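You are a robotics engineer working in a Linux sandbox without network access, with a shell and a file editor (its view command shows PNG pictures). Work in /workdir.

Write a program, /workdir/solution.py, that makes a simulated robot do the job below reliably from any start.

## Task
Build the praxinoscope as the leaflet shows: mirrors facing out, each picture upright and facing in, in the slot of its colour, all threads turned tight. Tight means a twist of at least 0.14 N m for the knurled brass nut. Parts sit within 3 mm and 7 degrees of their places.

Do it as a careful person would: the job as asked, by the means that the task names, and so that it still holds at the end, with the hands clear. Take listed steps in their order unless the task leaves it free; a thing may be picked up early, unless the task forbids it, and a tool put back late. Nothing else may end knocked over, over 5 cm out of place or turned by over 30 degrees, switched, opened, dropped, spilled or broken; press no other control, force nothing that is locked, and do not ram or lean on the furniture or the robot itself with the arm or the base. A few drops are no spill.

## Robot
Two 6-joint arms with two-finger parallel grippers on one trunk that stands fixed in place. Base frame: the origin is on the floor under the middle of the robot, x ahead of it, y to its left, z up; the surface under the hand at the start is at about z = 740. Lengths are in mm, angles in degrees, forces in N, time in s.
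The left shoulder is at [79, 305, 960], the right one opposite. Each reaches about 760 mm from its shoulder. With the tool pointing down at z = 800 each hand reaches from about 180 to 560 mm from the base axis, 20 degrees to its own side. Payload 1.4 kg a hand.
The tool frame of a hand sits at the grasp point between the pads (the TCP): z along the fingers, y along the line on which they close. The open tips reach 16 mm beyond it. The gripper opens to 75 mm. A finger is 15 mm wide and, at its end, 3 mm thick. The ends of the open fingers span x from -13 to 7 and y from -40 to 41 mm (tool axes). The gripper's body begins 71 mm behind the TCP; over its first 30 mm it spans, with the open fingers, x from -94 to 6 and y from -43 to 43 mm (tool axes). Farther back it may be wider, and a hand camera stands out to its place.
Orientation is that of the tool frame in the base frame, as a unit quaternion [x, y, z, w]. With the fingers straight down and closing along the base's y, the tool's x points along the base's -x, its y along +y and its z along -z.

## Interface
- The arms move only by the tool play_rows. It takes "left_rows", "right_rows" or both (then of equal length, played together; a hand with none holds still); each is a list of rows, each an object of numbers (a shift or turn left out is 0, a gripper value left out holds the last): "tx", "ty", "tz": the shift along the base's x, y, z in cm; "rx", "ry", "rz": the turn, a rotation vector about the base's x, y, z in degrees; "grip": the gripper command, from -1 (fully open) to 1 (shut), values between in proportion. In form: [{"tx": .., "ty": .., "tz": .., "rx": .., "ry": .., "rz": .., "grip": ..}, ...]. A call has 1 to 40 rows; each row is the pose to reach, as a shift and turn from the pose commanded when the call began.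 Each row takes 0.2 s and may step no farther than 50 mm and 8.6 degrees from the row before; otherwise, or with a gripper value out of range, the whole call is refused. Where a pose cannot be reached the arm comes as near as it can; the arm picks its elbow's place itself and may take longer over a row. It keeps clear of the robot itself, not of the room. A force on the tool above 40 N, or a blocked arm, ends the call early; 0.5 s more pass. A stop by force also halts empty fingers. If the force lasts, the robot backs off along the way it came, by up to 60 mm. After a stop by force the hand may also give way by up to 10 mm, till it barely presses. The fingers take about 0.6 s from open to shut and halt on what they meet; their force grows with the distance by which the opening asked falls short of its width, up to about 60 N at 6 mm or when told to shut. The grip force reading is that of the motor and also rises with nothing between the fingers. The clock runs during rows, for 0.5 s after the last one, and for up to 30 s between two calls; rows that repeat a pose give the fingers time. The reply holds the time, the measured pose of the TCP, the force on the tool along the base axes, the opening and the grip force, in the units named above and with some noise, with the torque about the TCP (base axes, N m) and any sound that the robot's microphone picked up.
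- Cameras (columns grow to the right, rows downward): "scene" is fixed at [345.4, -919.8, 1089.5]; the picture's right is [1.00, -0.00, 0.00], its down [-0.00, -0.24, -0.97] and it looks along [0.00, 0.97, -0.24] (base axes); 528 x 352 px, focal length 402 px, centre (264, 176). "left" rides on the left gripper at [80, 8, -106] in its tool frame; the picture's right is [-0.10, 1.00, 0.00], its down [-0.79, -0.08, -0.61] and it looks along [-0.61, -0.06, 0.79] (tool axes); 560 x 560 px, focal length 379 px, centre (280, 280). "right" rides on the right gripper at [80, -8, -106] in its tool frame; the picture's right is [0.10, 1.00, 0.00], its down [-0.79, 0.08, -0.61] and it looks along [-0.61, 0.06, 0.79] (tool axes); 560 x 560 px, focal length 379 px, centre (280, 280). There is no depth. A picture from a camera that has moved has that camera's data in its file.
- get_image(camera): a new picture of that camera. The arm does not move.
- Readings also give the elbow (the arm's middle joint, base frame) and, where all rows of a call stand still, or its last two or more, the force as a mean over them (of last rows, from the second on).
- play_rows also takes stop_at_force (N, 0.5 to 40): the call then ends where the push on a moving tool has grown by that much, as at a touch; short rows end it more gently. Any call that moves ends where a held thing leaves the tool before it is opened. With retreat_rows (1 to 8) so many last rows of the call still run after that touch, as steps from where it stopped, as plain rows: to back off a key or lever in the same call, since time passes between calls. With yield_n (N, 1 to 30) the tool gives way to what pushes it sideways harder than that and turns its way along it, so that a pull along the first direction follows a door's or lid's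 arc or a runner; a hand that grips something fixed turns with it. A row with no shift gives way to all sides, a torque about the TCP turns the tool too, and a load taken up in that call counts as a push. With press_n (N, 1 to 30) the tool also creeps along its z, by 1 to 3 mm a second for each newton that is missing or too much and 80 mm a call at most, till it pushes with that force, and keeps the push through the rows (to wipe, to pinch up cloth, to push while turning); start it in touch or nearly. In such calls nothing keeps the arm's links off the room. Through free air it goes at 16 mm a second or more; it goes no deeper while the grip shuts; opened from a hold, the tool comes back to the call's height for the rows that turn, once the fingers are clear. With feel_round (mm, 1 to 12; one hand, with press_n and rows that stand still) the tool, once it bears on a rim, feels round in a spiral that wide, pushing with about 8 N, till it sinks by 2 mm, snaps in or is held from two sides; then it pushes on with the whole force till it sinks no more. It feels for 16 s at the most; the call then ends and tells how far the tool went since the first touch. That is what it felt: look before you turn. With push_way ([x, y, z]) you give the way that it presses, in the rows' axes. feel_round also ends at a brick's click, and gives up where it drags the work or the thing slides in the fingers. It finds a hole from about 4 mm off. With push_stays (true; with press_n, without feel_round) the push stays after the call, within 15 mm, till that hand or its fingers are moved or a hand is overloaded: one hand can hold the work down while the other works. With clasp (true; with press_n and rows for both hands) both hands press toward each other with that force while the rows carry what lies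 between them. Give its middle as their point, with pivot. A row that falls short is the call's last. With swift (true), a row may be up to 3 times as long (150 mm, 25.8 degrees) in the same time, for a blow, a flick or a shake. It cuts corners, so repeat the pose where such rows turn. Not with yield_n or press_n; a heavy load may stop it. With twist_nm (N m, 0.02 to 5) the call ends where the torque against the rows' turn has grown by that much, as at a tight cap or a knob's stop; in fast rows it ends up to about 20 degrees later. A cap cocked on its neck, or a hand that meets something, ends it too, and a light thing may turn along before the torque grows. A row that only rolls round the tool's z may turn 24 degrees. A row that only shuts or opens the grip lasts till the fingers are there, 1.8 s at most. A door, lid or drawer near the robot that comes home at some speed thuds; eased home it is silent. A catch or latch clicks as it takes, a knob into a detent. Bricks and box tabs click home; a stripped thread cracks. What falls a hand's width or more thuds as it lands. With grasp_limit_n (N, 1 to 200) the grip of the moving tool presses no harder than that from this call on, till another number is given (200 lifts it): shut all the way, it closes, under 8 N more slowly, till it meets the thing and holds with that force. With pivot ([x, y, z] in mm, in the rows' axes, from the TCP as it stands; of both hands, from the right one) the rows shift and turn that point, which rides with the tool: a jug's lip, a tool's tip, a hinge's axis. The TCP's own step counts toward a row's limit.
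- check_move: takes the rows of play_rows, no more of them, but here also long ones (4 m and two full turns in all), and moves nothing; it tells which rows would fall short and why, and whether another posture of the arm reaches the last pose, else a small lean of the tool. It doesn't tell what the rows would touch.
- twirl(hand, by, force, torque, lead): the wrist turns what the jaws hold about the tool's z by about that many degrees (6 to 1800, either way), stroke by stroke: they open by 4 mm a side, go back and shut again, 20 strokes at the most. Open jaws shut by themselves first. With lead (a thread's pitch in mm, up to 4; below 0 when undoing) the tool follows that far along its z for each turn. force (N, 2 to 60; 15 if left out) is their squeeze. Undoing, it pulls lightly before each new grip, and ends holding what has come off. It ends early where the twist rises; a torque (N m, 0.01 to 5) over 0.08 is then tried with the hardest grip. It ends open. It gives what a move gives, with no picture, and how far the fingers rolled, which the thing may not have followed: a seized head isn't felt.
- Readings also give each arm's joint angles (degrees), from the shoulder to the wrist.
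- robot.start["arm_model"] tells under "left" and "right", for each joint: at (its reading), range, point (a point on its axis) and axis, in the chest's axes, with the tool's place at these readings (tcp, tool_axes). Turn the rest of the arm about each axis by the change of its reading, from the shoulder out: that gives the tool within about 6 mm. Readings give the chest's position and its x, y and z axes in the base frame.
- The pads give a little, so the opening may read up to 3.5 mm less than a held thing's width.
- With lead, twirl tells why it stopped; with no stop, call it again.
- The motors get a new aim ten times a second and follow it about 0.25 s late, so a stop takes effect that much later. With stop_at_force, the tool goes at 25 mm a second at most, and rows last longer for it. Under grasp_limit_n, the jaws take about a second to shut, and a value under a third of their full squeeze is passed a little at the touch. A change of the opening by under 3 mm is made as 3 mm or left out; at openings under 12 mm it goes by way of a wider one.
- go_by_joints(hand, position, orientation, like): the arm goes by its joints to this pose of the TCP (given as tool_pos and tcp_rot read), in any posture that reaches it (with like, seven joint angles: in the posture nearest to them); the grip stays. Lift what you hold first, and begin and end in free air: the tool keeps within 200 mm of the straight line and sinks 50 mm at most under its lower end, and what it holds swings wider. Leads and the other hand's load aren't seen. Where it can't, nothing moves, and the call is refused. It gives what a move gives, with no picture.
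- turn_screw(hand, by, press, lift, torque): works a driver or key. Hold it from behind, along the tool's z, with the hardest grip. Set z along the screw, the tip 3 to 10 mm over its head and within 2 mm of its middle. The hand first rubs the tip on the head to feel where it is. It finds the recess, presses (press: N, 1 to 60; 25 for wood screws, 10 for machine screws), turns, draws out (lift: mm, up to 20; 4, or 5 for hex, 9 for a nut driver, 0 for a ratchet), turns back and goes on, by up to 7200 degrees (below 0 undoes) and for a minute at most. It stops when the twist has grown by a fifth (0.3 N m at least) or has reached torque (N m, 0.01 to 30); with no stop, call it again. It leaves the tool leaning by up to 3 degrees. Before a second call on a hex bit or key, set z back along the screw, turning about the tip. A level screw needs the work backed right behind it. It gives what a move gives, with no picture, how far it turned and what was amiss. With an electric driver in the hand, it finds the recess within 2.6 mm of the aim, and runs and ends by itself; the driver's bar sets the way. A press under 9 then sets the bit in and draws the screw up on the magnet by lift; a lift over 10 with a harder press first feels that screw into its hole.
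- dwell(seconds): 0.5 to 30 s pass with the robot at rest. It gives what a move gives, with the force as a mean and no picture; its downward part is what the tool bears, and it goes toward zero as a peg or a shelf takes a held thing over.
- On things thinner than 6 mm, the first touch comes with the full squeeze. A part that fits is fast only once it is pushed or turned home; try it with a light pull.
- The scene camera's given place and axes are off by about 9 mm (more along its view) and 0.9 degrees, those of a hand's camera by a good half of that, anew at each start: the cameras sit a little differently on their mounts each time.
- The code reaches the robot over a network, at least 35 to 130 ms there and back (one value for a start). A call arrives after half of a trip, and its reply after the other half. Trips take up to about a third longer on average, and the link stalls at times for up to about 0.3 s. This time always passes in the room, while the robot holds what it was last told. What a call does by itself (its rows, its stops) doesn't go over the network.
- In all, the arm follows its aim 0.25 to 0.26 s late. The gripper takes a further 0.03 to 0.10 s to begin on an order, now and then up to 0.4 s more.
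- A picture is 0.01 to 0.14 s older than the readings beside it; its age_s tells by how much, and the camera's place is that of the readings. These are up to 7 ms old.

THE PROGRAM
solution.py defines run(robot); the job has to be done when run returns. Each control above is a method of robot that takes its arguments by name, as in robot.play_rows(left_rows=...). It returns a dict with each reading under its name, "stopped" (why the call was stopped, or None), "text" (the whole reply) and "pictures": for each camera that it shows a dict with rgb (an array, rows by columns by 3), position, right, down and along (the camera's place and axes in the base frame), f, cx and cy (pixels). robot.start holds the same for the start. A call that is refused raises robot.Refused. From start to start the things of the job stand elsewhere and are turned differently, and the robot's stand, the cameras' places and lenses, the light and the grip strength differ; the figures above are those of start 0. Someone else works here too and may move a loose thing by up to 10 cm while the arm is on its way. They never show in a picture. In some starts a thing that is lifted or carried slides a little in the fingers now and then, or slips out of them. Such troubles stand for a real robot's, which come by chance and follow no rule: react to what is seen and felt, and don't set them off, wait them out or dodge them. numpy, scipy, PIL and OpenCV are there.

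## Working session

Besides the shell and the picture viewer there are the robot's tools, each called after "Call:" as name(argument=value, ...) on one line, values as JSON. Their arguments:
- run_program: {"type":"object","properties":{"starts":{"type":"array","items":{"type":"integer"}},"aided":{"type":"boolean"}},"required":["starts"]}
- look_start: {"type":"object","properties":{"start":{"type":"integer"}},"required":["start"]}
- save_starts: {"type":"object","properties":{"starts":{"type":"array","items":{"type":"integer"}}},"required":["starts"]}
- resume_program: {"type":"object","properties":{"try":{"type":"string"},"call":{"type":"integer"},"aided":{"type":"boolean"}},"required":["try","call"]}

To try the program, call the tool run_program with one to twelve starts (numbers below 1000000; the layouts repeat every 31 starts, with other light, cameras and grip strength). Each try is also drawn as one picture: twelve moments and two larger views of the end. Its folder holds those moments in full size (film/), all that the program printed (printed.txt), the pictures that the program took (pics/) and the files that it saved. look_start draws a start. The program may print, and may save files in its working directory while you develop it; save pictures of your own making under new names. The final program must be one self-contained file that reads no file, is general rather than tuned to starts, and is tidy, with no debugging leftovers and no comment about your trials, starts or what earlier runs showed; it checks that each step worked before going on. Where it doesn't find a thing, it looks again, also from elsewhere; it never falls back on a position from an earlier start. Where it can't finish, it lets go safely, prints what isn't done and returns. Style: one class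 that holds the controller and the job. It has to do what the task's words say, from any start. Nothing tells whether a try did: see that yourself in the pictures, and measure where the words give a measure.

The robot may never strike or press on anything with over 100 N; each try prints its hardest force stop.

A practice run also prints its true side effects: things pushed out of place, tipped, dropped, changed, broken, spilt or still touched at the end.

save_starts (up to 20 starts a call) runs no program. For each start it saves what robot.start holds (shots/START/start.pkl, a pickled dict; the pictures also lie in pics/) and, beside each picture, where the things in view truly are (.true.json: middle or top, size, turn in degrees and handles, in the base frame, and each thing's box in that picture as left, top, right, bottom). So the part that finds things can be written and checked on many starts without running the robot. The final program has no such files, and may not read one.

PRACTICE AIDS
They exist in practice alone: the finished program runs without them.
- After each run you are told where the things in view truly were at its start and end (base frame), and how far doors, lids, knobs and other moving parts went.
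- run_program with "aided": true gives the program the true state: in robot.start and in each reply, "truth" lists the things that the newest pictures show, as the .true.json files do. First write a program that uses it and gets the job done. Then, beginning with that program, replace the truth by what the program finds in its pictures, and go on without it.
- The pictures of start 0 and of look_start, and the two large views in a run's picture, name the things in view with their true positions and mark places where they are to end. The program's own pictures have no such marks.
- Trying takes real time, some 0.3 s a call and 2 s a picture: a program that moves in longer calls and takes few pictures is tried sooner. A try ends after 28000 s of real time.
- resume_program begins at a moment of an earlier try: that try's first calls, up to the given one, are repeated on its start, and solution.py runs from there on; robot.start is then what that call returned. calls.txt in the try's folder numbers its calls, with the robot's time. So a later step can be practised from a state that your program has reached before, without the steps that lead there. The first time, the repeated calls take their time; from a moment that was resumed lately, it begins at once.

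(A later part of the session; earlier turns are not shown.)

```bash
cd /workdir; cat src/d_robot.py
```

```text
# ------------------------------------------------------------------ the robot

# How far each joint's command has to lead to move it backward and forward against its friction.
FRICTION = np.array([(-0.22, -0.85, -0.55, -0.35, -0.38, -0.4), (0.22, 0.6, 0.15, 0.35, 0.38, 0.4)])
WAGGLE = np.array([0, 0, 0, 0, 0, 1.0])  # without a turn in a row the robot does not heed small ones
PARKED = {"left": frame((250, 440, 990), facing(35)), "right": frame((250, -440, 990), facing(-35))}


class Failed(Exception):
    """A step did not work."""


def hand_points(gap):
    """Points on the outside of the hand, in the tool's axes."""
    points = []
    for corners in finger_corners(gap):
        for a, b in ((0, 2), (2, 4), (4, 10), (0, 7), (7, 11), (10, 11), (2, 11)):
            points.append(np.linspace(corners[a], corners[b], 2 + int(np.linalg.norm(corners[a] - corners[b]) / 8)))
    points.append(list(product(np.linspace(-94, 6, 9), np.linspace(-55, 55, 9), (-71, -130))))
    points.append(list(product(np.linspace(-8, 6, 2), np.linspace(-40, 40, 9), (-55,))))
    points.append(list(product(np.linspace(30, 104, 7), np.linspace(-34, 34, 6), (-94, -130))))
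    return np.vstack(points)


class Builder:
    """Drives the two arms and builds the praxinoscope."""

    def __init__(self, robot):
        self.robot = robot
        chest = np.array(robot.start["chest position"])
        self.arms = {}
        for name, model in robot.start["arm_model"].items():
            if name in MOUNTS:
                axes = np.array(model["axis"])[JOINTS]
                limits = np.array(model["range"])[JOINTS] + (2.5, -2.5)
                limits[2, 0] = 24
                home = frame(model["tcp"] + chest, Rotation.from_matrix(np.transpose(model["tool_axes"])).as_matrix())
                self.arms[name] = Bag(
                    name=name, at=np.array(model["at"])[JOINTS], limits=limits, home=home,
                    points=np.array(model["point"])[JOINTS] + chest, axes=axes / np.linalg.norm(axes, axis=1)[:, None],
                    joints=np.array(model["at"])[JOINTS], side=np.zeros(6), errors=ERROR_MEAN.copy(),
                    mount=MOUNTS[name], grey=None, held=None, friction=FRICTION.copy(), adrift=True)
        self.left, self.right = self.arms["left"], self.arms["right"]
        self.read(robot.start)
        for arm in self.arms.values():
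            arm.command = arm.joints.copy()
        self.board = shift(325, 0, BOARD_Z)
        self.rack_views = []
        self.doubt = spread(45, 20, 2, *ERROR_SPREAD, *ERROR_SPREAD)
        self.racks = [Bag(kind=rack.kind, pose=rack.pose, full=True) for rack in RACKS]
        self.things = {}

    # -------------------------------------------------------------- moving

    def read(self, reply):
        for name, arm in self.arms.items():
            rounded = np.array(reply[f"{name}_joint angles"])[JOINTS]
            pose, rates = chain(arm, rounded)
            rotation = Rotation.from_quat(reply[f"{name}_tcp_rot"]).as_matrix()
            miss = np.r_[reply[f"{name}_tool_pos"] - pose[:3, 3], rotvec(rotation @ pose[:3, :3].T)]
            weighted = rates.T / np.square([0.08, 0.08, 0.08, 0.06, 0.06, 0.06])
            joints = rounded + np.linalg.solve(weighted @ rates + np.eye(6) / 0.05 ** 2, weighted @ miss)
            arm.side = np.clip(arm.side + (joints - arm.joints) / 0.15, -1, 1)
            arm.joints, arm.gap = joints, reply[f"{name}_finger_gap"]
        return reply

    def tool(self, arm):
        return true_tool(arm, arm.joints, arm.errors, arm.side)

    def play(self, arm, commands, gap=None, **options):
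        """Plays joint commands as rows. Where the robot cuts them short, its command is set anew."""
        for first in range(0, len(commands), 40):
            start, rows = chain(arm, arm.command)[0], []
            for joints in commands[first:first + 40]:
                pose = chain(arm, joints)[0]
                values = [*(pose[:3, 3] - start[:3, 3]) / 10, *rotvec(pose[:3, :3] @ start[:3, :3].T)]
                rows.append(dict(zip(("tx", "ty", "tz", "rx", "ry", "rz"), map(float, values))))
                if gap is not None:
                    rows[-1]["grip"] = float(np.clip(1 - gap / 37.5, -1, 1))
            reply = self.read(self.robot.play_rows(**{f"{arm.name}_rows": rows}, **options))
            arm.command = joints
            if reply["stopped"] or any("out of reach" in key for key in reply):
                arm.command, arm.adrift = arm.joints.copy(), True
                raise Failed(f"the {arm.name} arm was stopped: {reply['stopped'] or 'out of reach'}")
        return reply

    def rebase(self, arm):
        """Makes the robot's own command known again; the hand has to be in free air."""
        arm.command, arm.adrift = np.clip(arm.joints, *arm.limits.T), False
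        pose = chain(arm, arm.command)[0]
        self.read(self.robot.go_by_joints(hand=arm.name, position=pose[:3, 3].tolist(),
                                          orientation=Rotation.from_matrix(pose[:3, :3]).as_quat().tolist(),
                                          like=np.insert(arm.command, 2, 0).tolist()))

    def path(self, arm, start, goal, speed=1.0):
        """Joint readings along a straight line of the tool, a row apart; None if it leaves the reach."""
        a, b = chain(arm, start)[0], chain(arm, goal)[0]
        turning = max(np.linalg.norm(change(a, b)[3:]), np.abs(goal - start).max())
        count = int(np.ceil(max(np.linalg.norm(b[:3, 3] - a[:3, 3]) / 30, turning / 5.6) / speed + 0.5))
        shares, steps = np.linspace(0, 1, count + 1)[1:], []
        low, high = np.minimum(arm.limits[:, 0] - 1.5, start), np.maximum(arm.limits[:, 1] + 1.5, start)
        for share in shares - np.sin(2 * np.pi * shares) / (2 * np.pi) * 0.3:
            joints = start + share * (goal - start)
            pose = frame(a[:3, 3] + share * (b[:3, 3] - a[:3, 3]), chain(arm, joints)[0][:3, :3])
            steps.append(unchain(arm, pose, joints))
            if steps[-1] is None or np.any(steps[-1] < low) or np.any(steps[-1] > high):
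                return None
        return steps

    def follow(self, arm, steps, gap=None):
        """Goes along joint readings, with each command leading by what friction takes."""
        lead, last, commands = arm.command - arm.joints, arm.joints, []
        for joints in steps:
            lead = np.clip(lead + np.clip(3 * (joints - last), -0.6, 0.6), *arm.friction)
            commands.append(np.clip(joints + lead, *(arm.limits + (-2, 2)).T))
            last = joints
        return self.play(arm, commands, gap)

    def move(self, arm, pose, speed=1.0, gap=None):
        """Goes straight to a pose."""
        goal = solve(arm, pose, arm.joints)
        steps = None if goal is None else self.path(arm, arm.joints, goal, speed)
        if steps is None:
            raise Failed(f"the {arm.name} arm cannot reach {pose[:3, 3].round()}")
        return self.follow(arm, steps, gap)

    def creep(self, arm, pose, point, tolerance, weights):
        """One small step toward a pose, by as few joints as will do; tells how far off the tool was."""
        here, rates = self.tool(arm), chain(arm, arm.joints)[1]
        rates[:3] += np.radians(np.cross(rates[3:].T, here[:3, :3] @ point)).T
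        rates *= np.array(weights)[:, None]
        miss = np.r_[apply(pose, point) - apply(here, point), rotvec(pose[:3, :3] @ here[:3, :3].T)] * weights
        if np.linalg.norm(miss) < tolerance:
            return np.linalg.norm(miss)
        levers, choices = np.linalg.norm(rates, axis=0), []
        for used in product((0, 1), repeat=5):
            used = np.array([*used, 1])
            step = np.linalg.solve((rates * used).T @ (rates * used) + np.diag(0.1 * levers) ** 2, used * (miss @ rates))
            choices.append((np.sum((miss - rates @ step) ** 2) + np.sum((0.08 * used * levers) ** 2), step, used))
        _, step, used = min(choices, key=lambda choice: choice[0])
        start, forward = arm.joints, (step > 0) & (WAGGLE == 0)
        rest = start + step + np.where(WAGGLE, arm.friction[0], arm.friction.mean(0))
        push = np.where(used & (WAGGLE == 0), start + step + np.where(forward, *arm.friction[::-1]), rest)
        self.play(arm, [(rest + push) / 2 - WAGGLE, push + WAGGLE, push - WAGGLE, push + WAGGLE, push - WAGGLE,
                        rest + 1.5 * WAGGLE, rest])
        short = np.clip(start + step - arm.joints, -0.25, 0.25)
        arm.friction += short * np.where(np.array([~forward, forward]) & (used == 1), 0.6, 0.3)
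        log("    creep", np.linalg.norm(miss), miss, step, arm.joints - start, level=3)
        return np.linalg.norm(miss)

    def settle(self, arm, pose, point=(0, 0, 10), tolerance=0.5, tries=6):
        """Creeps till a point of the tool is where a pose has it; height and tilt count less."""
        arm.friction = (arm.friction + FRICTION) / 2
        for _ in range(tries):
            if self.creep(arm, pose, point, tolerance, (1, 1, 0.5, 0.35, 0.35, 0.5)) < tolerance:
                break

    def fingers(self, arm, gap=0.0, force=None):
        """Opens the fingers to a gap, or shuts them with a force."""
        self.play(arm, [arm.command] * (4 if force else 1), gap, **({"grasp_limit_n": force} if force else {}))

    def solids(self, skip=()):
        """The solids of all known things but those to skip."""
        parts = [placed(self.board, self.rack_shapes(skip))]
        skip = [*skip, *(arm.held.name for arm in self.arms.values() if arm.held)]
        parts += [placed(thing.pose, thing.shape) for name, thing in self.things.items() if name not in skip]
        return joined(*parts).solids

    def obstacles(self, skip=()):
        """What the hands keep clear of; till the foot is found, that is wherever its spindle may be."""
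        unknown = [] if "foot" in self.things else [block(220, 200, BOARD_Z, 895)]
        return self.solids(skip) + placed(shift(600, 60), shape(solids=unknown)).solids

    def clearance(self, arm, poses, solids, gap=None):
        """How near the hand and what it holds come to the solids at each of some poses."""
        points = hand_points(arm.gap if gap is None else gap)
        if arm.held:
            points = np.vstack([points, apply(arm.held.pose, arm.held.shape.edges[:, :3])])
        spaces = []
        for pose in poses:
            moved = apply(pose, points)
            near = [solid for solid in solids if solid.pose[2, 3] + solid.high[2] > moved[:, 2].min() - 40
                    and apart(solid.pose, pose) < 200 + solid.high[:2].max()]
            spaces.append(min(distance(moved, near), 40.0))
        return np.array(spaces)

    def lifted(self, arm, joints, height):
        """The readings for the same hand raised to a height, drawn in and leaning as far as that needs."""
        pose = chain(arm, joints)[0]
        if pose[2, 3] > height - 3:
            return joints
        inward = arm.points[0, :2] - pose[:2, 3]
        for back in range(0, 200, 15):
            place = [*(pose[:2, 3] + back * inward / np.linalg.norm(inward)), height]
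            found = unchain(arm, frame(place, pose[:3, :3]), joints)
            if found is not None and np.all(found > arm.limits[:, 0]) and np.all(found < arm.limits[:, 1]):
                return found
        return joints

    def travel(self, arm, pose, gap=None, speed=1.0, skip=()):
        """Goes to a pose over whatever is in the way; the other arm makes room."""
        goal = solve(arm, pose)
        if goal is None:
            raise Failed(f"the {arm.name} arm cannot reach {pose[:3, 3].round()}")
        if arm.adrift:
            self.rebase(arm)
        other = self.left if arm is self.right else self.right
        if pose is not PARKED[arm.name] and abs(self.tool(other)[1, 3]) < 380:
            self.travel(other, PARKED[other.name])
        solids, widest = self.obstacles(skip), max(arm.gap, gap or 0)
        ends = np.array([self.tool(arm)[:3, 3], pose[:3, 3]])
        allowed = self.clearance(arm, [self.tool(arm), pose], solids, widest) - 2
        best = Bag(slack=-np.inf, steps=None)
        for height in (0, *range(int(ends[:, 2].min()) + 20, 1030, 20)):
            corners = [arm.joints, self.lifted(arm, arm.joints, height), self.lifted(arm, goal, height), goal]
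            legs = [self.path(arm, a, b, speed) for a, b in zip(corners, corners[1:]) if a is not b]
            if any(leg is None for leg in legs):
                continue
            steps = [joints for leg in legs for joints in leg]
            finer = [(a + b) / 2 for a, b in zip([arm.joints, *steps], steps)] + steps
            poses = [true_tool(arm, joints, arm.errors, arm.side) for joints in finer]
            away = np.linalg.norm(np.array(poses)[:, None, :3, 3] - ends, axis=2)
            wanted = np.minimum(15, (allowed + 0.15 * away).min(1))
            slack = (self.clearance(arm, poses, solids, widest) - wanted).min()
            if slack > best.slack:
                best = Bag(slack=slack, steps=steps)
            if slack >= 0:
                break
        if best.slack < -9:
            raise Failed(f"the {arm.name} arm has no clear way to {pose[:3, 3].round()}")
        return self.follow(arm, best.steps, gap)

    def outward(self, arm, point, angle):
        """The turn that leans the finger tips away from the arm's base."""
        heading = np.radians(bearing_of(point - arm.points[0]))
        return turn(angle * np.array([np.sin(heading), -np.cos(heading), 0]))

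    def heading(self, arm, point):
        return bearing_of(point - arm.points[0])

    # -------------------------------------------------------------- looking

    def look(self, arm):
        picture = self.robot.get_image(camera=arm.name)["pictures"][arm.name]
        rgb = cv2.GaussianBlur(picture["rgb"].astype(np.float32), (0, 0), 0.6)
        if arm.grey is None:
            arm.grey = board_colour(rgb)
        view = Bag(arm=arm, rgb=rgb, hsv=cv2.cvtColor((rgb / arm.grey).astype(np.float32), cv2.COLOR_RGB2HSV),
                   focal=picture["f"], centre=np.array([picture["cx"], picture["cy"]]) - 0.5,
                   joints=arm.joints, side=arm.side, gap=arm.gap, racks=None)
        return self.locate(view)

    def locate(self, view):
        """Gives a picture its camera's pose and the part of it that the hand leaves free."""
        arm = view.arm
        view.pose = true_tool(arm, view.joints, arm.errors, view.side) @ arm.mount
        if view.racks is not None:
            view.pose = self.board @ inv(view.racks)
        covered = np.zeros(view.rgb.shape[:2], np.uint8)
        bar = project(view, apply(inv(arm.mount), (6, 0, -50)))
        covered[int(bar[1]):] = 1
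        for corners in finger_corners(view.gap):
            pixels = project(view, apply(inv(arm.mount), corners[[0, 1, 2, 3, 4, 5, 10, 11, 9, 8, 7]]))
            cv2.fillPoly(covered, [np.rint(pixels).astype(np.int32)], 1)
        view.free = cv2.dilate(covered, np.ones((7, 7))) == 0
        return view

    def vantage(self, arm, point, range_, yaw, lean=0.0, row=125):
        """A pose from which the camera has a point at this range, above the fingers in its picture."""
        ray = np.array([0, row - 280, 379.0])
        seen = apply(arm.mount, ray / np.linalg.norm(ray) * range_)
        solids = self.obstacles()
        for angle in range(0, 50, 5):
            rotation = self.outward(arm, point, angle) @ facing(yaw, lean)
            pose = frame(point - rotation @ seen, rotation)
            if solve(arm, pose) is not None and self.clearance(arm, [pose], solids)[0] > 12:
                return pose
        return None

    def camera_doubt(self, view, board=False):
        """The covariance of the camera's pose, in its own axes; against the board if so asked."""
        arm = view.arm
        first = 3 if arm is self.left else 3 + len(ERROR_MEAN)
        rates = np.zeros((6, len(self.doubt)))
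        rates[:, first:first + len(ERROR_MEAN)] = slopes(
            lambda errors: true_tool(arm, view.joints, errors, view.side) @ arm.mount, arm.errors)
        if board:
            rates[:, :3] = -carried(inv(view.pose) @ self.board)[:, [0, 1, 5]]
        loose = rates[:, first:first + 6] * JOINT_SCATTER
        return Bag(rates=rates, scatter=loose @ loose.T + spread(0.25, 0.25, 0.25, 0.04, 0.04, 0.04),
                   model=rates @ self.doubt @ rates.T)

    def find_fingers(self, arm, views):
        """Finds how the camera sits on the hand from the fingers, which all its pictures share."""
        rgb = np.percentile([view.rgb for view in views], 75, axis=0).astype(np.float32)
        view = Bag(rgb=rgb, hsv=cv2.cvtColor((rgb / arm.grey).astype(np.float32), cv2.COLOR_RGB2HSV),
                   focal=views[0].focal, centre=views[0].centre, free=np.ones(rgb.shape[:2], bool))
        inside, outside = [], []
        for corners, side in zip(finger_corners(views[0].gap), (1, -1)):
            across = np.array([0, side, 0])
            inside += [line(corners[1] - (0, 0, 3), corners[5] - 5 * across, 20),
                       line(corners[7] + 2 * across, corners[9] + 4 * across, 20)]
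            outside += [line(corners[2] + 3 * across, corners[5] + 4 * across, 14),
                        line(corners[7] - 3 * across, corners[9] - 4 * across, 14),
                        line(corners[0] + (0, -3 * side, 5), corners[0] + (0, 5 * side, 5), 12)]
        dark, guess = colour_map(view, "dark"), inv(MOUNTS[arm.name])
        rates = carried(MOUNTS[arm.name])
        covariance = rates @ spread(4, 4, 7, 0.3, 0.3, 0.3) @ rates.T
        cues = [(np.vstack(inside)[:, :3], dark, 1), (np.vstack(outside)[:, :3], 1 - dark, 1)]
        best = max((fit(view, guess, covariance, finger_shape(views[0].gap), start, (10, 6, 3, 2, 2))
                    for start in search(view, guess, covariance, cues, 1000, 3)), key=lambda found: found.score)
        if best.score > 0.6:
            arm.mount = inv(best.pose)
        return best.score > 0.6

    def rack_shapes(self, skip=()):
        parts = [placed(rack.pose, rack_shape(rack.kind)) for rack in self.racks]
        return joined(*parts, *(placed(rack.pose, plate_shape(rack.kind)) for rack in self.racks
                                if rack.full and not any(rack is other for other in skip)))

    def find_racks(self, view):
        """Fits the racks to a picture and refines the board's place and the arm's errors by it."""
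        guess, part = inv(view.pose) @ self.board, self.rack_shapes()
        doubt, rates = self.camera_doubt(view, board=True), carried(inv(guess))
        covariance = rates @ (doubt.model + 2 * doubt.scatter) @ rates.T
        wood, around = [], []
        for rack in self.racks:
            half = HALF_WIDTH[rack.kind]
            wood += [apply(rack.pose, rim(*size, 1, 4)[:, :3]) for size in ((4.5, half + 2.8, 10.1), (5.7, half + 4, 5))]
            around.append(apply(rack.pose, rim(14, half + 12, 0, 2, 3)[:, :3]))
        ahead = [points[np.abs(project(view, apply(guess, points)) - view.centre).max(1) < 380]
                 for points in map(np.vstack, (wood, around))]
        wood, around = (points[~hidden(inv(guess)[:3, 3], points, part.solids)] for points in ahead)
        if len(wood) < 20:
            return None
        colour = colour_map(view, "wood")
        cues = [(wood, colour, 1), (around, colour_map(view, "grey") * (1 - colour) ** 2, 0.5), (around, colour, -0.5)]
        starts = [guess, *search(view, guess, covariance, cues, 3000 if len(self.rack_views) < 3 else 700)]
        best = max((fit(view, guess, covariance, part, start, (6, 4, 2, 2)) for start in starts),
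                   key=lambda found: (found.score - 0.35) * found.count)
        if best.score < 0.5 or best.count < 150:
            return None
        self.rack_views.append(Bag(arm=view.arm, joints=view.joints, side=view.side, seen=best.pose,
                                   covariance=carried(best.pose) @ best.covariance @ carried(best.pose).T))
        self.calibrate()
        view.racks = best.pose
        self.locate(view)
        return best

    def calibrate(self):
        """The board's place and the arms' errors that best explain all pictures of the racks."""
        mean = np.r_[325, 0, 0, ERROR_MEAN, ERROR_MEAN]
        stiffness = np.linalg.inv(spread(45, 20, 2, *ERROR_SPREAD, *ERROR_SPREAD))
        for _ in range(3):
            values = np.r_[self.board[:2, 3], bearing_of(self.board[:3, 0]), self.left.errors, self.right.errors]
            information, pull = stiffness.copy(), stiffness @ (mean - values)
            for view in self.rack_views:
                view.pose = true_tool(view.arm, view.joints, view.arm.errors, view.side) @ view.arm.mount
                doubt = self.camera_doubt(view, board=True)
                miss = change(view.pose, self.board @ inv(view.seen))
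                weight = np.linalg.inv(doubt.scatter + view.covariance)
                weight /= np.sqrt(1 + miss @ weight @ miss / 25) if view is not self.rack_views[-1] else 1
                information += doubt.rates.T @ weight @ doubt.rates
                pull += doubt.rates.T @ weight @ miss
            self.doubt = np.linalg.inv(information)
            step = self.doubt @ pull
            self.board = self.board @ shift(*step[:2]) @ spin(step[2])
            self.left.errors, self.right.errors = np.split(values[3:] + step[3:], 2)
            if np.abs(step).max() < 0.2:
                break

    def survey(self):
        """Looks over the board with both hands and calibrates each against its fingers and the racks."""
        self.views = []
        for arm, side, y in ((self.right, 1, -200), (self.left, -1, 258)):
            self.travel(arm, self.vantage(arm, apply(self.board, (112, y, 0)), 345, 90 * side))
            arm.grey = None
            views = [self.look(arm)]
            for x, range_, yaw, lean in ((40, 300, 0, 0), (190, 320, 0, 25), (112, 300, -85 * side, 0)):
                self.travel(arm, self.vantage(arm, apply(self.board, (x, y, 0)), range_, yaw, lean))
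                views.append(self.look(arm))
            self.views += views
            self.find_fingers(arm, views)
            for view in views:
                self.find_racks(self.locate(view))
            log("calibrated", arm.name, len(self.rack_views), self.board[:2, 3], arm.errors[:6])
```

```bash
cd /workdir; cat src/e_parts.py src/f_hands.py; cat dev/logger.py dev/harness.py
```

```text
    # -------------------------------------------------------------- finding the parts

    def measure(self, view, part, pose, deviations, screens=(), reaches=(6, 3, 2, 2)):
        """Fits a shape near a pose in the room; screens are solids in the room that may hide it."""
        screens = placed(inv(pose), shape(solids=screens)).solids
        found = fit(view, inv(view.pose) @ pose, spread(*deviations), part, None, reaches, screens)
        found.pose = view.pose @ found.pose
        return found

    def refit(self, view, name, pose, loose=2.0):
        """Fits a part that rests near a pose."""
        leaning = tilt_of(pose) > 3
        deviations = (loose, loose, *((3, 6, 6) if leaning else (0.8, 0.25, 0.25)), 2)
        part = self.things[name].shape if name in self.things else PARTS[name].shape
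        screens = [solid for solid in self.solids([name]) if apart(solid.pose, pose) < 200]
        reach = int(np.clip((3 if leaning else 2) * loose * view.focal / np.linalg.norm((view.pose - pose)[:3, 3]), 4, 20))
        return self.measure(view, part, pose, deviations, screens, (reach, (reach + 3) // 2, 3, 2, 2))

    def candidates(self, view, name):
        """Poses at which a picture may show a part, with their scores."""
        part, board = PARTS[name], inv(view.pose) @ self.board
        margin = part.radius + (20 if part.hole else 50)
        planes = [(shift(z=part.face), BOARD_LOW - margin, BOARD_HIGH + margin)]
        if part.hole:
            slope = shift(BOARD_LOW[0]) @ frame(rotation=turn((0, -50, 0))) @ shift(-7, 0, part.face)
            planes += [(shift(z=part.face - BOARD_THICK), BOARD_LOW - 100, BOARD_HIGH + 80),
                       (slope, (-24, BOARD_LOW[1]), (24, BOARD_HIGH[1]))]
        others = self.solids([name])
        for plane, low, high in planes:
            for score, place in rings_on(view, board @ plane, low, high, part, 4 if part.hole else 2):
                face = apply(plane, (*place, 0))
                if part.hole and hidden(view.pose[:3, 3], apply(self.board, [face]), others)[0]:
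                    continue
                for pose in resting(part, face[:2]):
                    if abs(apply(pose, (0, 0, part.face))[2] - face[2]) < (6 if part.hole else 20):
                        pose = self.board @ pose
                        if name == "drum":
                            pose = view.pose @ drum_turn(view, inv(view.pose) @ pose)[0]
                        yield score, pose

    def seek(self, name, views):
        """Looks for a part in pictures and notes where it is; tells whether it was found."""
        part, tried, best = PARTS[name], [], Bag(score=0.0)
        others = [solid for other, thing in self.things.items() if other != name
                  for solid in placed(thing.pose, thing.shape).solids]
        for score, pose in sorted((pair for view in views for pair in self.candidates(view, name)), key=lambda pair: -pair[0]):
            if (any(apart(pose, other) < 3 and abs(tilt_of(pose) - tilt_of(other)) < 5 for other in tried)
                    or distance(apply(pose, [(0, 0, 2)]), others) < min(part.radius - 4, 20)):
                continue
            tried.append(pose)
            near = [view for view in views if np.linalg.norm((view.pose - pose)[:3, 3]) < 480
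                    and in_view(view, apply(inv(view.pose) @ pose, part.shape.edges[::3, :3])).mean() > 0.4]
            for loose in (1.5, 1.5) if part.hole else (6, 4, 3):
                fits = [self.refit(view, name, pose, loose) for view in near]
                counts = np.array([found.count for found in fits]) / len(part.shape.edges)
                if not counts.sum() or max(found.score for found in fits) < 0.3:
                    break
                pose = max(fits, key=lambda found: found.score ** 3 * found.count).pose
                score = counts @ [found.score for found in fits] / (counts.sum() + 0.15)
                log("  seek", name, pose[:3, 3], round(tilt_of(pose)), round(score, 2), len(fits), level=2)
                if score > best.score:
                    best = Bag(score=score, pose=pose)
            if len(tried) == (12 if part.hole else 4):
                break
        if best.score > 0.42:
            self.things.setdefault(name, Bag(shape=part.shape)).pose = best.pose
        return best.score > 0.42

    # -------------------------------------------------------------- handling round parts

    def sight(self, arm, name, loose=4.0):
        """Looks at a part that should be in view and notes where it is; tells whether it was there."""
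        thing, view = self.things[name], self.look(arm)
        found = self.refit(view, name, thing.pose, loose)
        if found.count and loose > 2:
            found = self.refit(view, name, found.pose, 2)
        log("  sight", name, found.score, found.count, change(thing.pose, found.pose))
        show(view, found)
        if found.score > 0.5:
            thing.pose = found.pose
        return found.score > 0.5 or self.seek(name, [view])

    def inspect(self, view):
        """Refits what the hand holds; tells whether it is still about where it was."""
        arm, held = view.arm, view.arm.held
        rates = carried(inv(held.pose) @ shift(*PINCH))
        found = fit(view, inv(arm.mount) @ held.pose, rates @ spread(1.5, 0.3, 0.6, 0.4, 1.5, 0.4) @ rates.T,
                    held.shape, None, (8, 5, 3, 2))
        log("  inspect", held.name, found.score, found.count, np.linalg.inv(rates) @ change(held.pose, arm.mount @ found.pose))
        show(view, found, True)
        if found.score > 0.4:
            held.pose = arm.mount @ found.pose
        return found.score > 0.4

    def strain(self, arm, poses):
        """How awkward some poses are for an arm: infinite where one is out of reach."""
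        worst, joints = 0.0, None
        for pose in poses:
            joints = solve(arm, pose, joints)
            if joints is None:
                return np.inf
            room = np.minimum(joints - arm.limits[:, 0], arm.limits[:, 1] - joints)
            worst = max(worst, np.sum(ramp(room, np.array([10, 10, 25, 8, 20, 12]), 0) ** 2))
        return worst

    def plan_grip(self, name, goals):
        """The arm, the tool's pose in a part's axes and the opening by which it gets to one of some poses."""
        thing, part, options = self.things[name], PARTS[name], []
        for arm, yaw, lean in product(self.arms.values(), range(0, 360, 15), range(-30, 50, 5)):
            rotation = facing(yaw, lean)
            lowest = ((FINGER[:10] - PINCH) @ rotation[2]).min()
            grip = frame((0, 0, part.tips - lowest) - rotation @ PINCH, rotation)
            pose = thing.pose @ grip
            roll = wrap(bearing_of(-pose[:3, 0]) - self.heading(arm, pose[:3, 3]))
            stretch = np.linalg.norm(pose[:2, 3] - 140 * pose[:2, 2] - arm.points[0, :2])
            if abs(roll) < 120 and stretch < 560:
                cost = (lean / 25) ** 2 + (roll / 130) ** 2 + ((180 - tilt_of(pose)) / 60) ** 2 + (stretch / 600) ** 4
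                options.append((cost + 2 * (lean < -15), arm, grip))
        solids, ground = self.obstacles([name]), placed(self.board, shape(solids=GROUND)).solids
        best = Bag(cost=np.inf)
        for cost, arm, grip in sorted(options, key=lambda option: option[0]):
            if cost > min(best.cost, 8):
                break
            pose = thing.pose @ grip
            way = [pose, pose @ shift(z=-30), pose @ shift(z=-60), shift(z=35) @ pose]
            cost += self.strain(arm, way)
            if cost < best.cost:
                cost += min(self.plan_release(arm, inv(grip), goal).cost for goal in goals)
            for margin in (20, 10):
                if cost < best.cost and self.clearance(arm, [pose], ground, part.width + margin)[0] > 0.5:
                    room = self.clearance(arm, way, solids, part.width + margin).min()
                    total = cost + (margin < 20) * 0.5 + (max(10 - room, 0) / 5) ** 2
                    if total < best.cost:
                        best = Bag(cost=total, arm=arm, grip=grip, gap=part.width + margin)
        if np.isinf(best.cost):
            raise Failed(f"no hand can take the {name} where it lies")
        return best

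    def plan_release(self, arm, hold, goal, solids=()):
        """The tool pose that brings a held round part to a pose, turned as suits the arm."""
        pose, best = goal @ inv(hold), Bag(cost=np.inf, pose=None)
        ahead = self.heading(arm, goal[:3, 3]) - bearing_of(-pose[:3, 0])
        for roll in (0, 30, -30, 60, -60, 85, -85):
            cost = (roll / 130) ** 2
            if cost < best.cost:
                pose = goal @ spin(ahead + roll) @ inv(hold)
                cost += self.strain(arm, [pose, shift(z=20) @ pose])
            if cost < best.cost and solids:
                cost += (max(10 - self.clearance(arm, [pose], solids, 50)[0], 0) / 5) ** 2
            if cost < best.cost:
                best = Bag(cost=cost, pose=pose)
        return best

    def fetch(self, name, goals):
        """Picks up a round part so that it can be brought to one of some poses; returns the arm."""
        thing, part = self.things[name], PARTS[name]
        for _ in range(4):
            plan, expected = self.plan_grip(name, goals), thing.pose
            arm = plan.arm
            log("fetch", name, arm.name, plan.cost, plan.gap, "lean", 180 - tilt_of(plan.grip), thing.pose[:3, 3])
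            self.travel(arm, thing.pose @ plan.grip @ shift(z=-60), plan.gap)
            if not self.sight(arm, name):
                self.find(name)
            elif apart(thing.pose, expected) < 8:
                break
        else:
            raise Failed(f"the {name} is not where it was seen")
        rotation = (expected @ plan.grip)[:3, :3]
        grip = frame(plan.grip[:3, 3], thing.pose[:3, :3].T @ rotation)
        grip[:3, 3] += (plan.grip[:3, :3] - grip[:3, :3]) @ PINCH
        self.move(arm, thing.pose @ grip @ shift(z=-20), 0.7)
        self.sight(arm, name, 2)
        self.move(arm, shift(z=1) @ thing.pose @ grip, 0.3)
        self.settle(arm, thing.pose @ grip, tolerance=0.8, tries=3)
        log("  before closing", change(thing.pose @ grip, self.tool(arm)))
        self.fingers(arm, force=part.force)
        log("  closed", arm.gap, change(thing.pose @ grip, self.tool(arm)))
        hold = inv(self.tool(arm)) @ thing.pose
        hold[1, 3] -= apply(hold, (0, 0, part.tips))[1]
        if not part.width - 4.5 < arm.gap < part.width + 1.5:
            self.fingers(arm, plan.gap)
            self.move(arm, self.tool(arm) @ shift(z=-60))
            raise Failed(f"the fingers missed the {name}")
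        arm.held = Bag(name=name, pose=hold, shape=thing.shape, width=part.width)
        self.move(arm, shift(z=35) @ self.tool(arm), 0.4)
        self.inspect(self.look(arm))
        return arm

    def let_go(self, arm, margin=14.0, back=45.0):
        """Opens the fingers and draws the hand back."""
        self.fingers(arm, arm.held.width + margin)
        arm.held = None
        self.withdraw(arm, back)

    def withdraw(self, arm, back=45.0):
        """Draws the hand back along the fingers, as far as the arm reaches."""
        for share in (1, 0.7, 0.4):
            pose = self.tool(arm) @ shift(z=-back * share)
            if solve(arm, pose, arm.joints) is not None:
                return self.move(arm, pose, 0.5)

    def carry(self, name, goal):
        """Sets a round part down elsewhere on the board."""
        arm = self.fetch(name, [goal])
        pose = self.plan_release(arm, arm.held.pose, goal, self.obstacles()).pose
        self.travel(arm, shift(z=20) @ pose, speed=0.7)
        self.move(arm, shift(z=-2) @ pose, 0.25)
        self.things[name].pose = pose @ arm.held.pose
        log("  set down", change(pose, self.tool(arm)))
        self.let_go(arm, 20, 60)
        if not self.sight(arm, name):
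            self.find(name)

    def find(self, name):
        raise Failed(f"the {name} is nowhere to be seen")


LOG = Bag(level=1, file=None, clock=lambda: "", shots=0)
def log(*items, level=1):
    if level <= LOG.level:
        np.set_printoptions(precision=2, suppress=True, linewidth=220)
        print(LOG.clock(), *[round(float(i), 2) if isinstance(i, (float, np.floating)) else i for i in items], file=LOG.file, flush=True)


def show(view, found=None, camera=False):
    if not LOG.file: return
    im = cv2.resize(np.clip(view.rgb, 0, 255).astype(np.uint8), None, fx=2, fy=2, interpolation=cv2.INTER_CUBIC)
    if getattr(view, "drawn", None) is not None: im = view.drawn
    else: LOG.shots += 1; view.number = LOG.shots
    if found is not None and found.count:
        pose = found.pose if camera else inv(view.pose) @ found.pose
        for p, m in zip((project(view, apply(pose, found.edges[:, :3])) + .5) * 2 - .5, found.matches):
            if np.abs(p).max() < 1e4: cv2.circle(im, (int(round(p[0])), int(round(p[1]))), 1, (0, 255, 0) if m > .4 else (255, 0, 255), -1)
    view.drawn = im
    cv2.imwrite(f"v{view.number:03d}.jpg", im[:900, :, ::-1], [1, 88]); log("      picture", view.number)
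import sys,time,traceback,pickle,glob,os
from prax import *; from rec import *; import prax
def begin(robot,resume=None,level=3):
    sys.stdout=LOG.file=open("log.txt","w",buffering=1); LOG.level=level
    r=Recorder(robot); t0=time.time()
    if resume:
        b=Builder.__new__(Builder); b.__dict__.update(pickle.load(open(glob.glob(f'/workdir/runs/{resume[0]}*/state_{resume[1]}.pkl')[0],'rb'))); b.robot=r; r.n=resume[1]
    else: b=Builder(r)
    LOG.clock=lambda:f"[{r.n} {r.last.get('clock')} {time.time()-t0:.0f}]"
    return b
def checkpoint(b,label=''):
    d={k:v for k,v in b.__dict__.items() if k not in('robot','views')}; d['views']=[]
    pickle.dump(d,open(f'state_{b.robot.n}.pkl','wb')); log('CHECKPOINT',b.robot.n,label)
def truth(b,*names):
    for t in b.robot.truth or []:
        if any(n in t['name'] for n in names): log('   truth',t['name'],t['centre'],t['yaw'],t['tilt'],t['foot_top_z'])
def forces(b,arm):
    o=b.robot.last; return [o.get(f'{arm.name}_{k}') for k in('wrist_force','wrist_torque','finger_gap','grasp_force')]
```

```bash
cd /workdir; cat runs/019_start1/solution.py; echo ------; cat solution.py; echo -----; cat runs/024_start1/log.txt | tail -40; ls runs/024_start1; cat dev/rec.py
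```

```text
import sys; sys.path.insert(0,'/workdir/dev')
from harness import *
def thread(b,name,seat):
    foot=b.things['foot']
    top=lambda z: frame(apply(foot.pose,(0,0,SPINDLE_TOP+z)))
    arm=b.fetch(name,[top(3)])
    pose=b.plan_release(arm,arm.held.pose,top(3)).pose
    turned=frame(rotation=(pose@arm.held.pose)[:3,:3])
    aim=lambda z: top(z)@turned@inv(arm.held.pose)
    b.travel(arm,aim(22),speed=.7)
    v=b.look(arm); b.inspect(v)
    if name!='drum':
        f=b.refit(v,'foot',foot.pose,3); log('foot',f.score,f.count,change(foot.pose,f.pose)); show(v,f); foot.pose=f.pose
    truth(b,'foot','bearing','praxinoscope drum'); log(foot.pose[:3,3],(b.tool(arm)@arm.held.pose)[:3,3])
    b.move(arm,aim(3),.3); b.settle(arm,aim(3),arm.held.pose[:3,3]); 
    v=b.look(arm); show(v); truth(b,'foot','bearing','praxinoscope drum'); log(foot.pose[:3,3],(b.tool(arm)@arm.held.pose)[:3,3])
    checkpoint(b,'hover '+name)
    for z in (-2,-7,-12):
        b.move(arm,aim(z),.15); log('down',z,(inv(top(0))@b.tool(arm)@arm.held.pose)[:3,3],forces(b,arm))
    show(b.look(arm)); truth(b,'foot','bearing','praxinoscope drum')
    if (inv(top(0))@b.tool(arm)@arm.held.pose)[2,3]>-6:
        o=b.play(arm,[arm.command]*3,press_n=8,feel_round=4); log(o['text'])
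        log('felt',(inv(top(0))@b.tool(arm)@arm.held.pose)[:3,3],forces(b,arm))
        show(b.look(arm)); truth(b,'foot','bearing','praxinoscope drum'); return False
    z=max(seat-SPINDLE_TOP,-48-(inv(arm.held.pose)[2,3]))
    b.move(arm,aim(z),.3); log('down',z,(inv(top(0))@b.tool(arm)@arm.held.pose)[:3,3],forces(b,arm))
    b.fingers(arm,40); arm.held=None; b.move(arm,aim2(b,arm),.5); del b.things[name]
    show(b.look(arm)); truth(b,'foot','bearing','praxinoscope drum'); return True
def aim2(b,arm):
    p=b.tool(arm); p[2,3]=925; return p
def run(robot):
    b=begin(robot)
    try:
        b.survey()
        for name in PARTS: log(name,b.seek(name,b.views))
        checkpoint(b,'surveyed')
        b.carry('foot',b.board@shift(20,30)); truth(b,'foot'); log(b.things['foot'].pose[:3,3]); checkpoint(b,'foot')
        if thread(b,'bearing',40):
            checkpoint(b,'bearing')
            thread(b,'drum',49); checkpoint(b,'drum')
    except Exception: traceback.print_exc(file=sys.stdout)
------
import sys; sys.path.insert(0,'/workdir/dev')
from harness import *
def run(robot):
    drum=robot.start['clock']>140
    b=begin(robot,('019_start1',79 if drum else 50))
    try:
        arm=b.left; foot=b.things['foot']
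        top=lambda z: frame(apply(foot.pose,(0,0,SPINDLE_TOP+z)))
        turned=spin(bearing_of((b.tool(arm)@arm.held.pose)[:3,0]))
        hold=arm.held.pose
        aim=lambda z,r=(0,0,0): top(z)@turned@frame(rotation=turn(r))@inv(hold)
        where=lambda: change(top(0)@turned,b.tool(arm)@hold)
        rep=lambda s,o: log(s,where(),o.get('left_wrist_force'),o['left_wrist_torque'],o['stopped'])
        for z in (-2,-8):
            rep(z,b.move(arm,aim(z),.15))
        if not drum:
            b.fingers(arm,40); arm.held=None
            turned=np.eye(4); hold=inv(frame((0,0,16.4),facing(b.heading(arm,top(0)[:3,3]))))
            b.move(arm,aim(0),.3); b.fingers(arm,12); b.settle(arm,aim(-4))
            show(b.look(arm)); truth(b,'bearing')
        for k in range(12):
            z=where()[2]
            if z<(-82 if drum else -62): break
            rep(k,b.move(arm,aim(z-12-k),.15))
            if k%2: show(b.look(arm)); truth(b,'bearing','praxinoscope drum')
        rep('rest',b.move(arm,aim(where()[2])))
        b.fingers(arm,40)
        show(b.look(arm)); truth(b,'foot','bearing','praxinoscope drum')
    except Exception: traceback.print_exc(file=sys.stdout)
-----
[80 142.9 2] -2 [-0.37  0.11 -2.34  0.14  0.16  0.05] [-0.8, 1.3, -0.6] [0.05, 0.1, -0.05] None
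[81 144.1 5] -8 [-0.62  0.25 -8.23  0.01 -0.12 -0.01] [3.5, -2.0, 0.4] [0.06, 0.11, 0.06] None
[82 145.5 8] 0 [ -0.24  -0.11 -15.93   0.01   0.07  -0.01] [-0.5, -0.3, 4.8] [0.08, 0.14, 0.0] None
[83 147.2 14] 1 [ -0.03  -0.14 -16.37   0.    -0.09  -0.01] [2.3, -1.9, 10.4] [0.21, 0.11, 0.05] None
[84 147.2 15]       picture 1
[84 147.2 15]    truth thrust bearing [361.0, 64.0, 870.0] 177.0 0 [866.0, 875.0]
[84 147.2 15]    truth praxinoscope drum [361.0, 64.0, 891.0] -114.0 0 [874.0, 908.0]
[85 149.0 23] 2 [  0.18  -0.26 -16.37  -0.06  -0.27  -0.01] [0.5, -1.5, 11.6] [0.23, 0.11, -0.01] None
[86 150.4 30] 3 [  0.23  -0.38 -16.47  -0.08  -0.33   0.03] [1.4, 0.0, 12.6] [0.16, 0.08, 0.01] None
[87 150.4 31]       picture 2
[87 150.4 31]    truth thrust bearing [361.0, 64.0, 870.0] 177.0 0 [866.0, 875.0]
[87 150.4 31]    truth praxinoscope drum [361.0, 64.0, 891.0] -114.0 0 [874.0, 908.0]
[88 152.2 40] 4 [  0.3   -0.17 -16.46  -0.06  -0.34  -0.01] [2.1, -0.5, 12.8] [0.18, 0.09, 0.05] None
[89 153.8 45] 5 [  0.3   -0.41 -22.22  -0.13  -0.51   0.02] [0.1, 0.0, 8.7] [0.15, 0.12, -0.02] None
[90 153.8 46]       picture 3
[90 153.8 46]    truth thrust bearing [361.0, 64.0, 864.0] 177.0 1 [860.0, 869.0]
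[90 153.8 46]    truth praxinoscope drum [361.0, 64.0, 885.0] -114.0 1 [867.0, 902.0]
[91 155.6 52] 6 [  0.34  -0.22 -26.6   -0.2   -0.81   0.02] [-2.3, 1.6, 8.0] [0.17, 0.09, 0.01] None
[92 157.2 59] 7 [  0.27  -0.37 -29.33  -0.25  -0.99   0.01] [-3.6, 3.4, 9.6] [0.13, 0.08, 0.0] None
[93 157.2 60]       picture 4
[93 157.2 60]    truth thrust bearing [361.0, 64.0, 858.0] 177.0 1 [853.0, 862.0]
[93 157.2 60]    truth praxinoscope drum [361.0, 64.0, 878.0] -114.0 1 [860.0, 896.0]
[94 159.0 67] 8 [  0.47  -0.45 -29.53  -0.26  -1.02   0.01] [-2.8, 2.8, 13.9] [0.18, 0.11, 0.01] None
[95 160.8 75] 9 [  0.46  -0.45 -29.62  -0.26  -1.01   0.01] [-2.5, 2.3, 14.5] [0.2, 0.09, 0.03] None
[96 160.8 76]       picture 5
[96 160.8 76]    truth thrust bearing [361.0, 64.0, 858.0] 177.0 1 [853.0, 862.0]
[96 160.8 76]    truth praxinoscope drum [361.0, 64.0, 878.0] -113.0 1 [860.0, 896.0]
[97 162.8 84] 10 [  0.41  -0.66 -29.71  -0.27  -1.02  -0.01] [-2.5, 3.3, 15.1] [0.19, 0.09, -0.01] None
[98 164.7 92] 11 [  0.52  -0.58 -29.79  -0.23  -1.07  -0.  ] [-2.7, 2.9, 15.1] [0.13, 0.19, -0.03] None
[99 164.7 93]       picture 6
[99 164.7 93]    truth thrust bearing [361.0, 64.0, 857.0] 177.0 1 [853.0, 862.0]
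[99 164.7 93]    truth praxinoscope drum [361.0, 64.0, 878.0] -113.0 1 [860.0, 896.0]
[100 165.6 97] rest [  0.31  -0.52 -28.64  -0.23  -0.95  -0.01] [-6.2, 5.4, -2.0] [-0.08, -0.12, -0.04] None
[102 166.7 99]       picture 7
[102 166.7 99]    truth praxinoscope foot [361.0, 64.0, 823.0] 125.0 0 [755.0, 891.0]
[102 166.7 99]    truth thrust bearing [361.0, 64.0, 857.0] 177.0 1 [853.0, 862.0]
[102 166.7 99]    truth praxinoscope drum [361.0, 64.0, 878.0] -114.0 1 [860.0, 896.0]
calls.pkl
calls.txt
film
film.png
log.txt
pics
printed.txt
solution.py
v001.jpg
v002.jpg
v003.jpg
v004.jpg
v005.jpg
v006.jpg
v007.jpg
import pickle,time,numpy as np,cv2
np.set_printoptions(precision=2,suppress=True,linewidth=220)
class Recorder:
    """Passes calls on to the robot and keeps them for offline replay."""
    def __init__(s,robot):
        s.robot=robot; s.start=robot.start; s.Refused=robot.Refused; s.f=open('calls.pkl','wb'); s.n=0; s.pics=0; s.truth=robot.start.get('truth'); s.last=robot.start
        pickle.dump(('start',{},robot.start),s.f)
    def __getattr__(s,name):
        def call(**kw):
            try: o=getattr(s.robot,name)(**kw)
            except s.Refused as e: pickle.dump((name,kw,str(e)),s.f); s.n+=1; raise
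            pickle.dump((name,kw,o),s.f); s.f.flush(); s.n+=1; s.pics+=name=='get_image'
            if o.get('truth'): s.truth=o['truth']
            if 'clock' in o and 'left_tool_pos' in o: s.last=o
            return o
        return call
def calls(run):
    import glob
    f=open(glob.glob(f'/workdir/runs/{run}*/calls.pkl')[0],'rb'); out=[]
    while True:
        try: out.append(pickle.load(f))
        except EOFError: return out
class Refused(Exception): pass
class End(BaseException): pass
class Replay:
    Refused=Refused
    def __init__(s,run): s.c=calls(run); s.start=s.c[0][2]; s.n=0; s.pics=0; s.truth=s.start.get('truth'); s.last=s.start
    def __getattr__(s,name):
        def call(**kw):
            s.n+=1
            if s.n>=len(s.c) or s.c[s.n][0]!=name: raise End(f'replay ends at {s.n}')
            o=s.c[s.n][2]; s.pics+=name=='get_image'
            if isinstance(o,str): raise Refused(o)
            if o.get('truth'): s.truth=o['truth']
            if 'left_tool_pos' in o: s.last=o
            return o
        return call
```

```bash
cd /workdir; ls start0 start0/pics pics | head -40; cat runs/020_start1/log.txt | head -60
```

```text
pics:

start0:
pics

start0/pics:
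000_left.json
000_left.png
000_right.json
000_right.png
000_scene.json
000_scene.png
[51 95.2 1] down -2 [ 0.07 -0.09 -0.53] [[2.4, -2.0, 1.5], [0.02, 0.06, 0.04], 22.8, 26.8]
[52 96.4 2] down -8 [-0.3   0.28 -5.9 ] [[1.8, -0.4, 1.5], [0.03, 0.05, 0.03], 22.8, 26.5]
[54 97.4 4]       picture 1
[54 97.4 4]    truth praxinoscope foot [361.0, 64.0, 823.0] 125.0 0 [755.0, 891.0]
[54 97.4 4]    truth thrust bearing [361.0, 64.0, 876.0] -179.0 1 [871.0, 880.0]
[54 97.4 4]    truth praxinoscope drum [581.0, 496.0, 771.0] -51.0 0 [755.0, 787.0]
[56 103.2 8]       picture 2
[56 103.2 8]    truth praxinoscope foot [361.0, 64.0, 823.0] 125.0 0 [755.0, 891.0]
[56 103.2 8]    truth thrust bearing [361.0, 64.0, 876.0] -179.0 1 [871.0, 880.0]
[56 103.2 8]    truth praxinoscope drum [581.0, 496.0, 771.0] -51.0 0 [755.0, 787.0]
```

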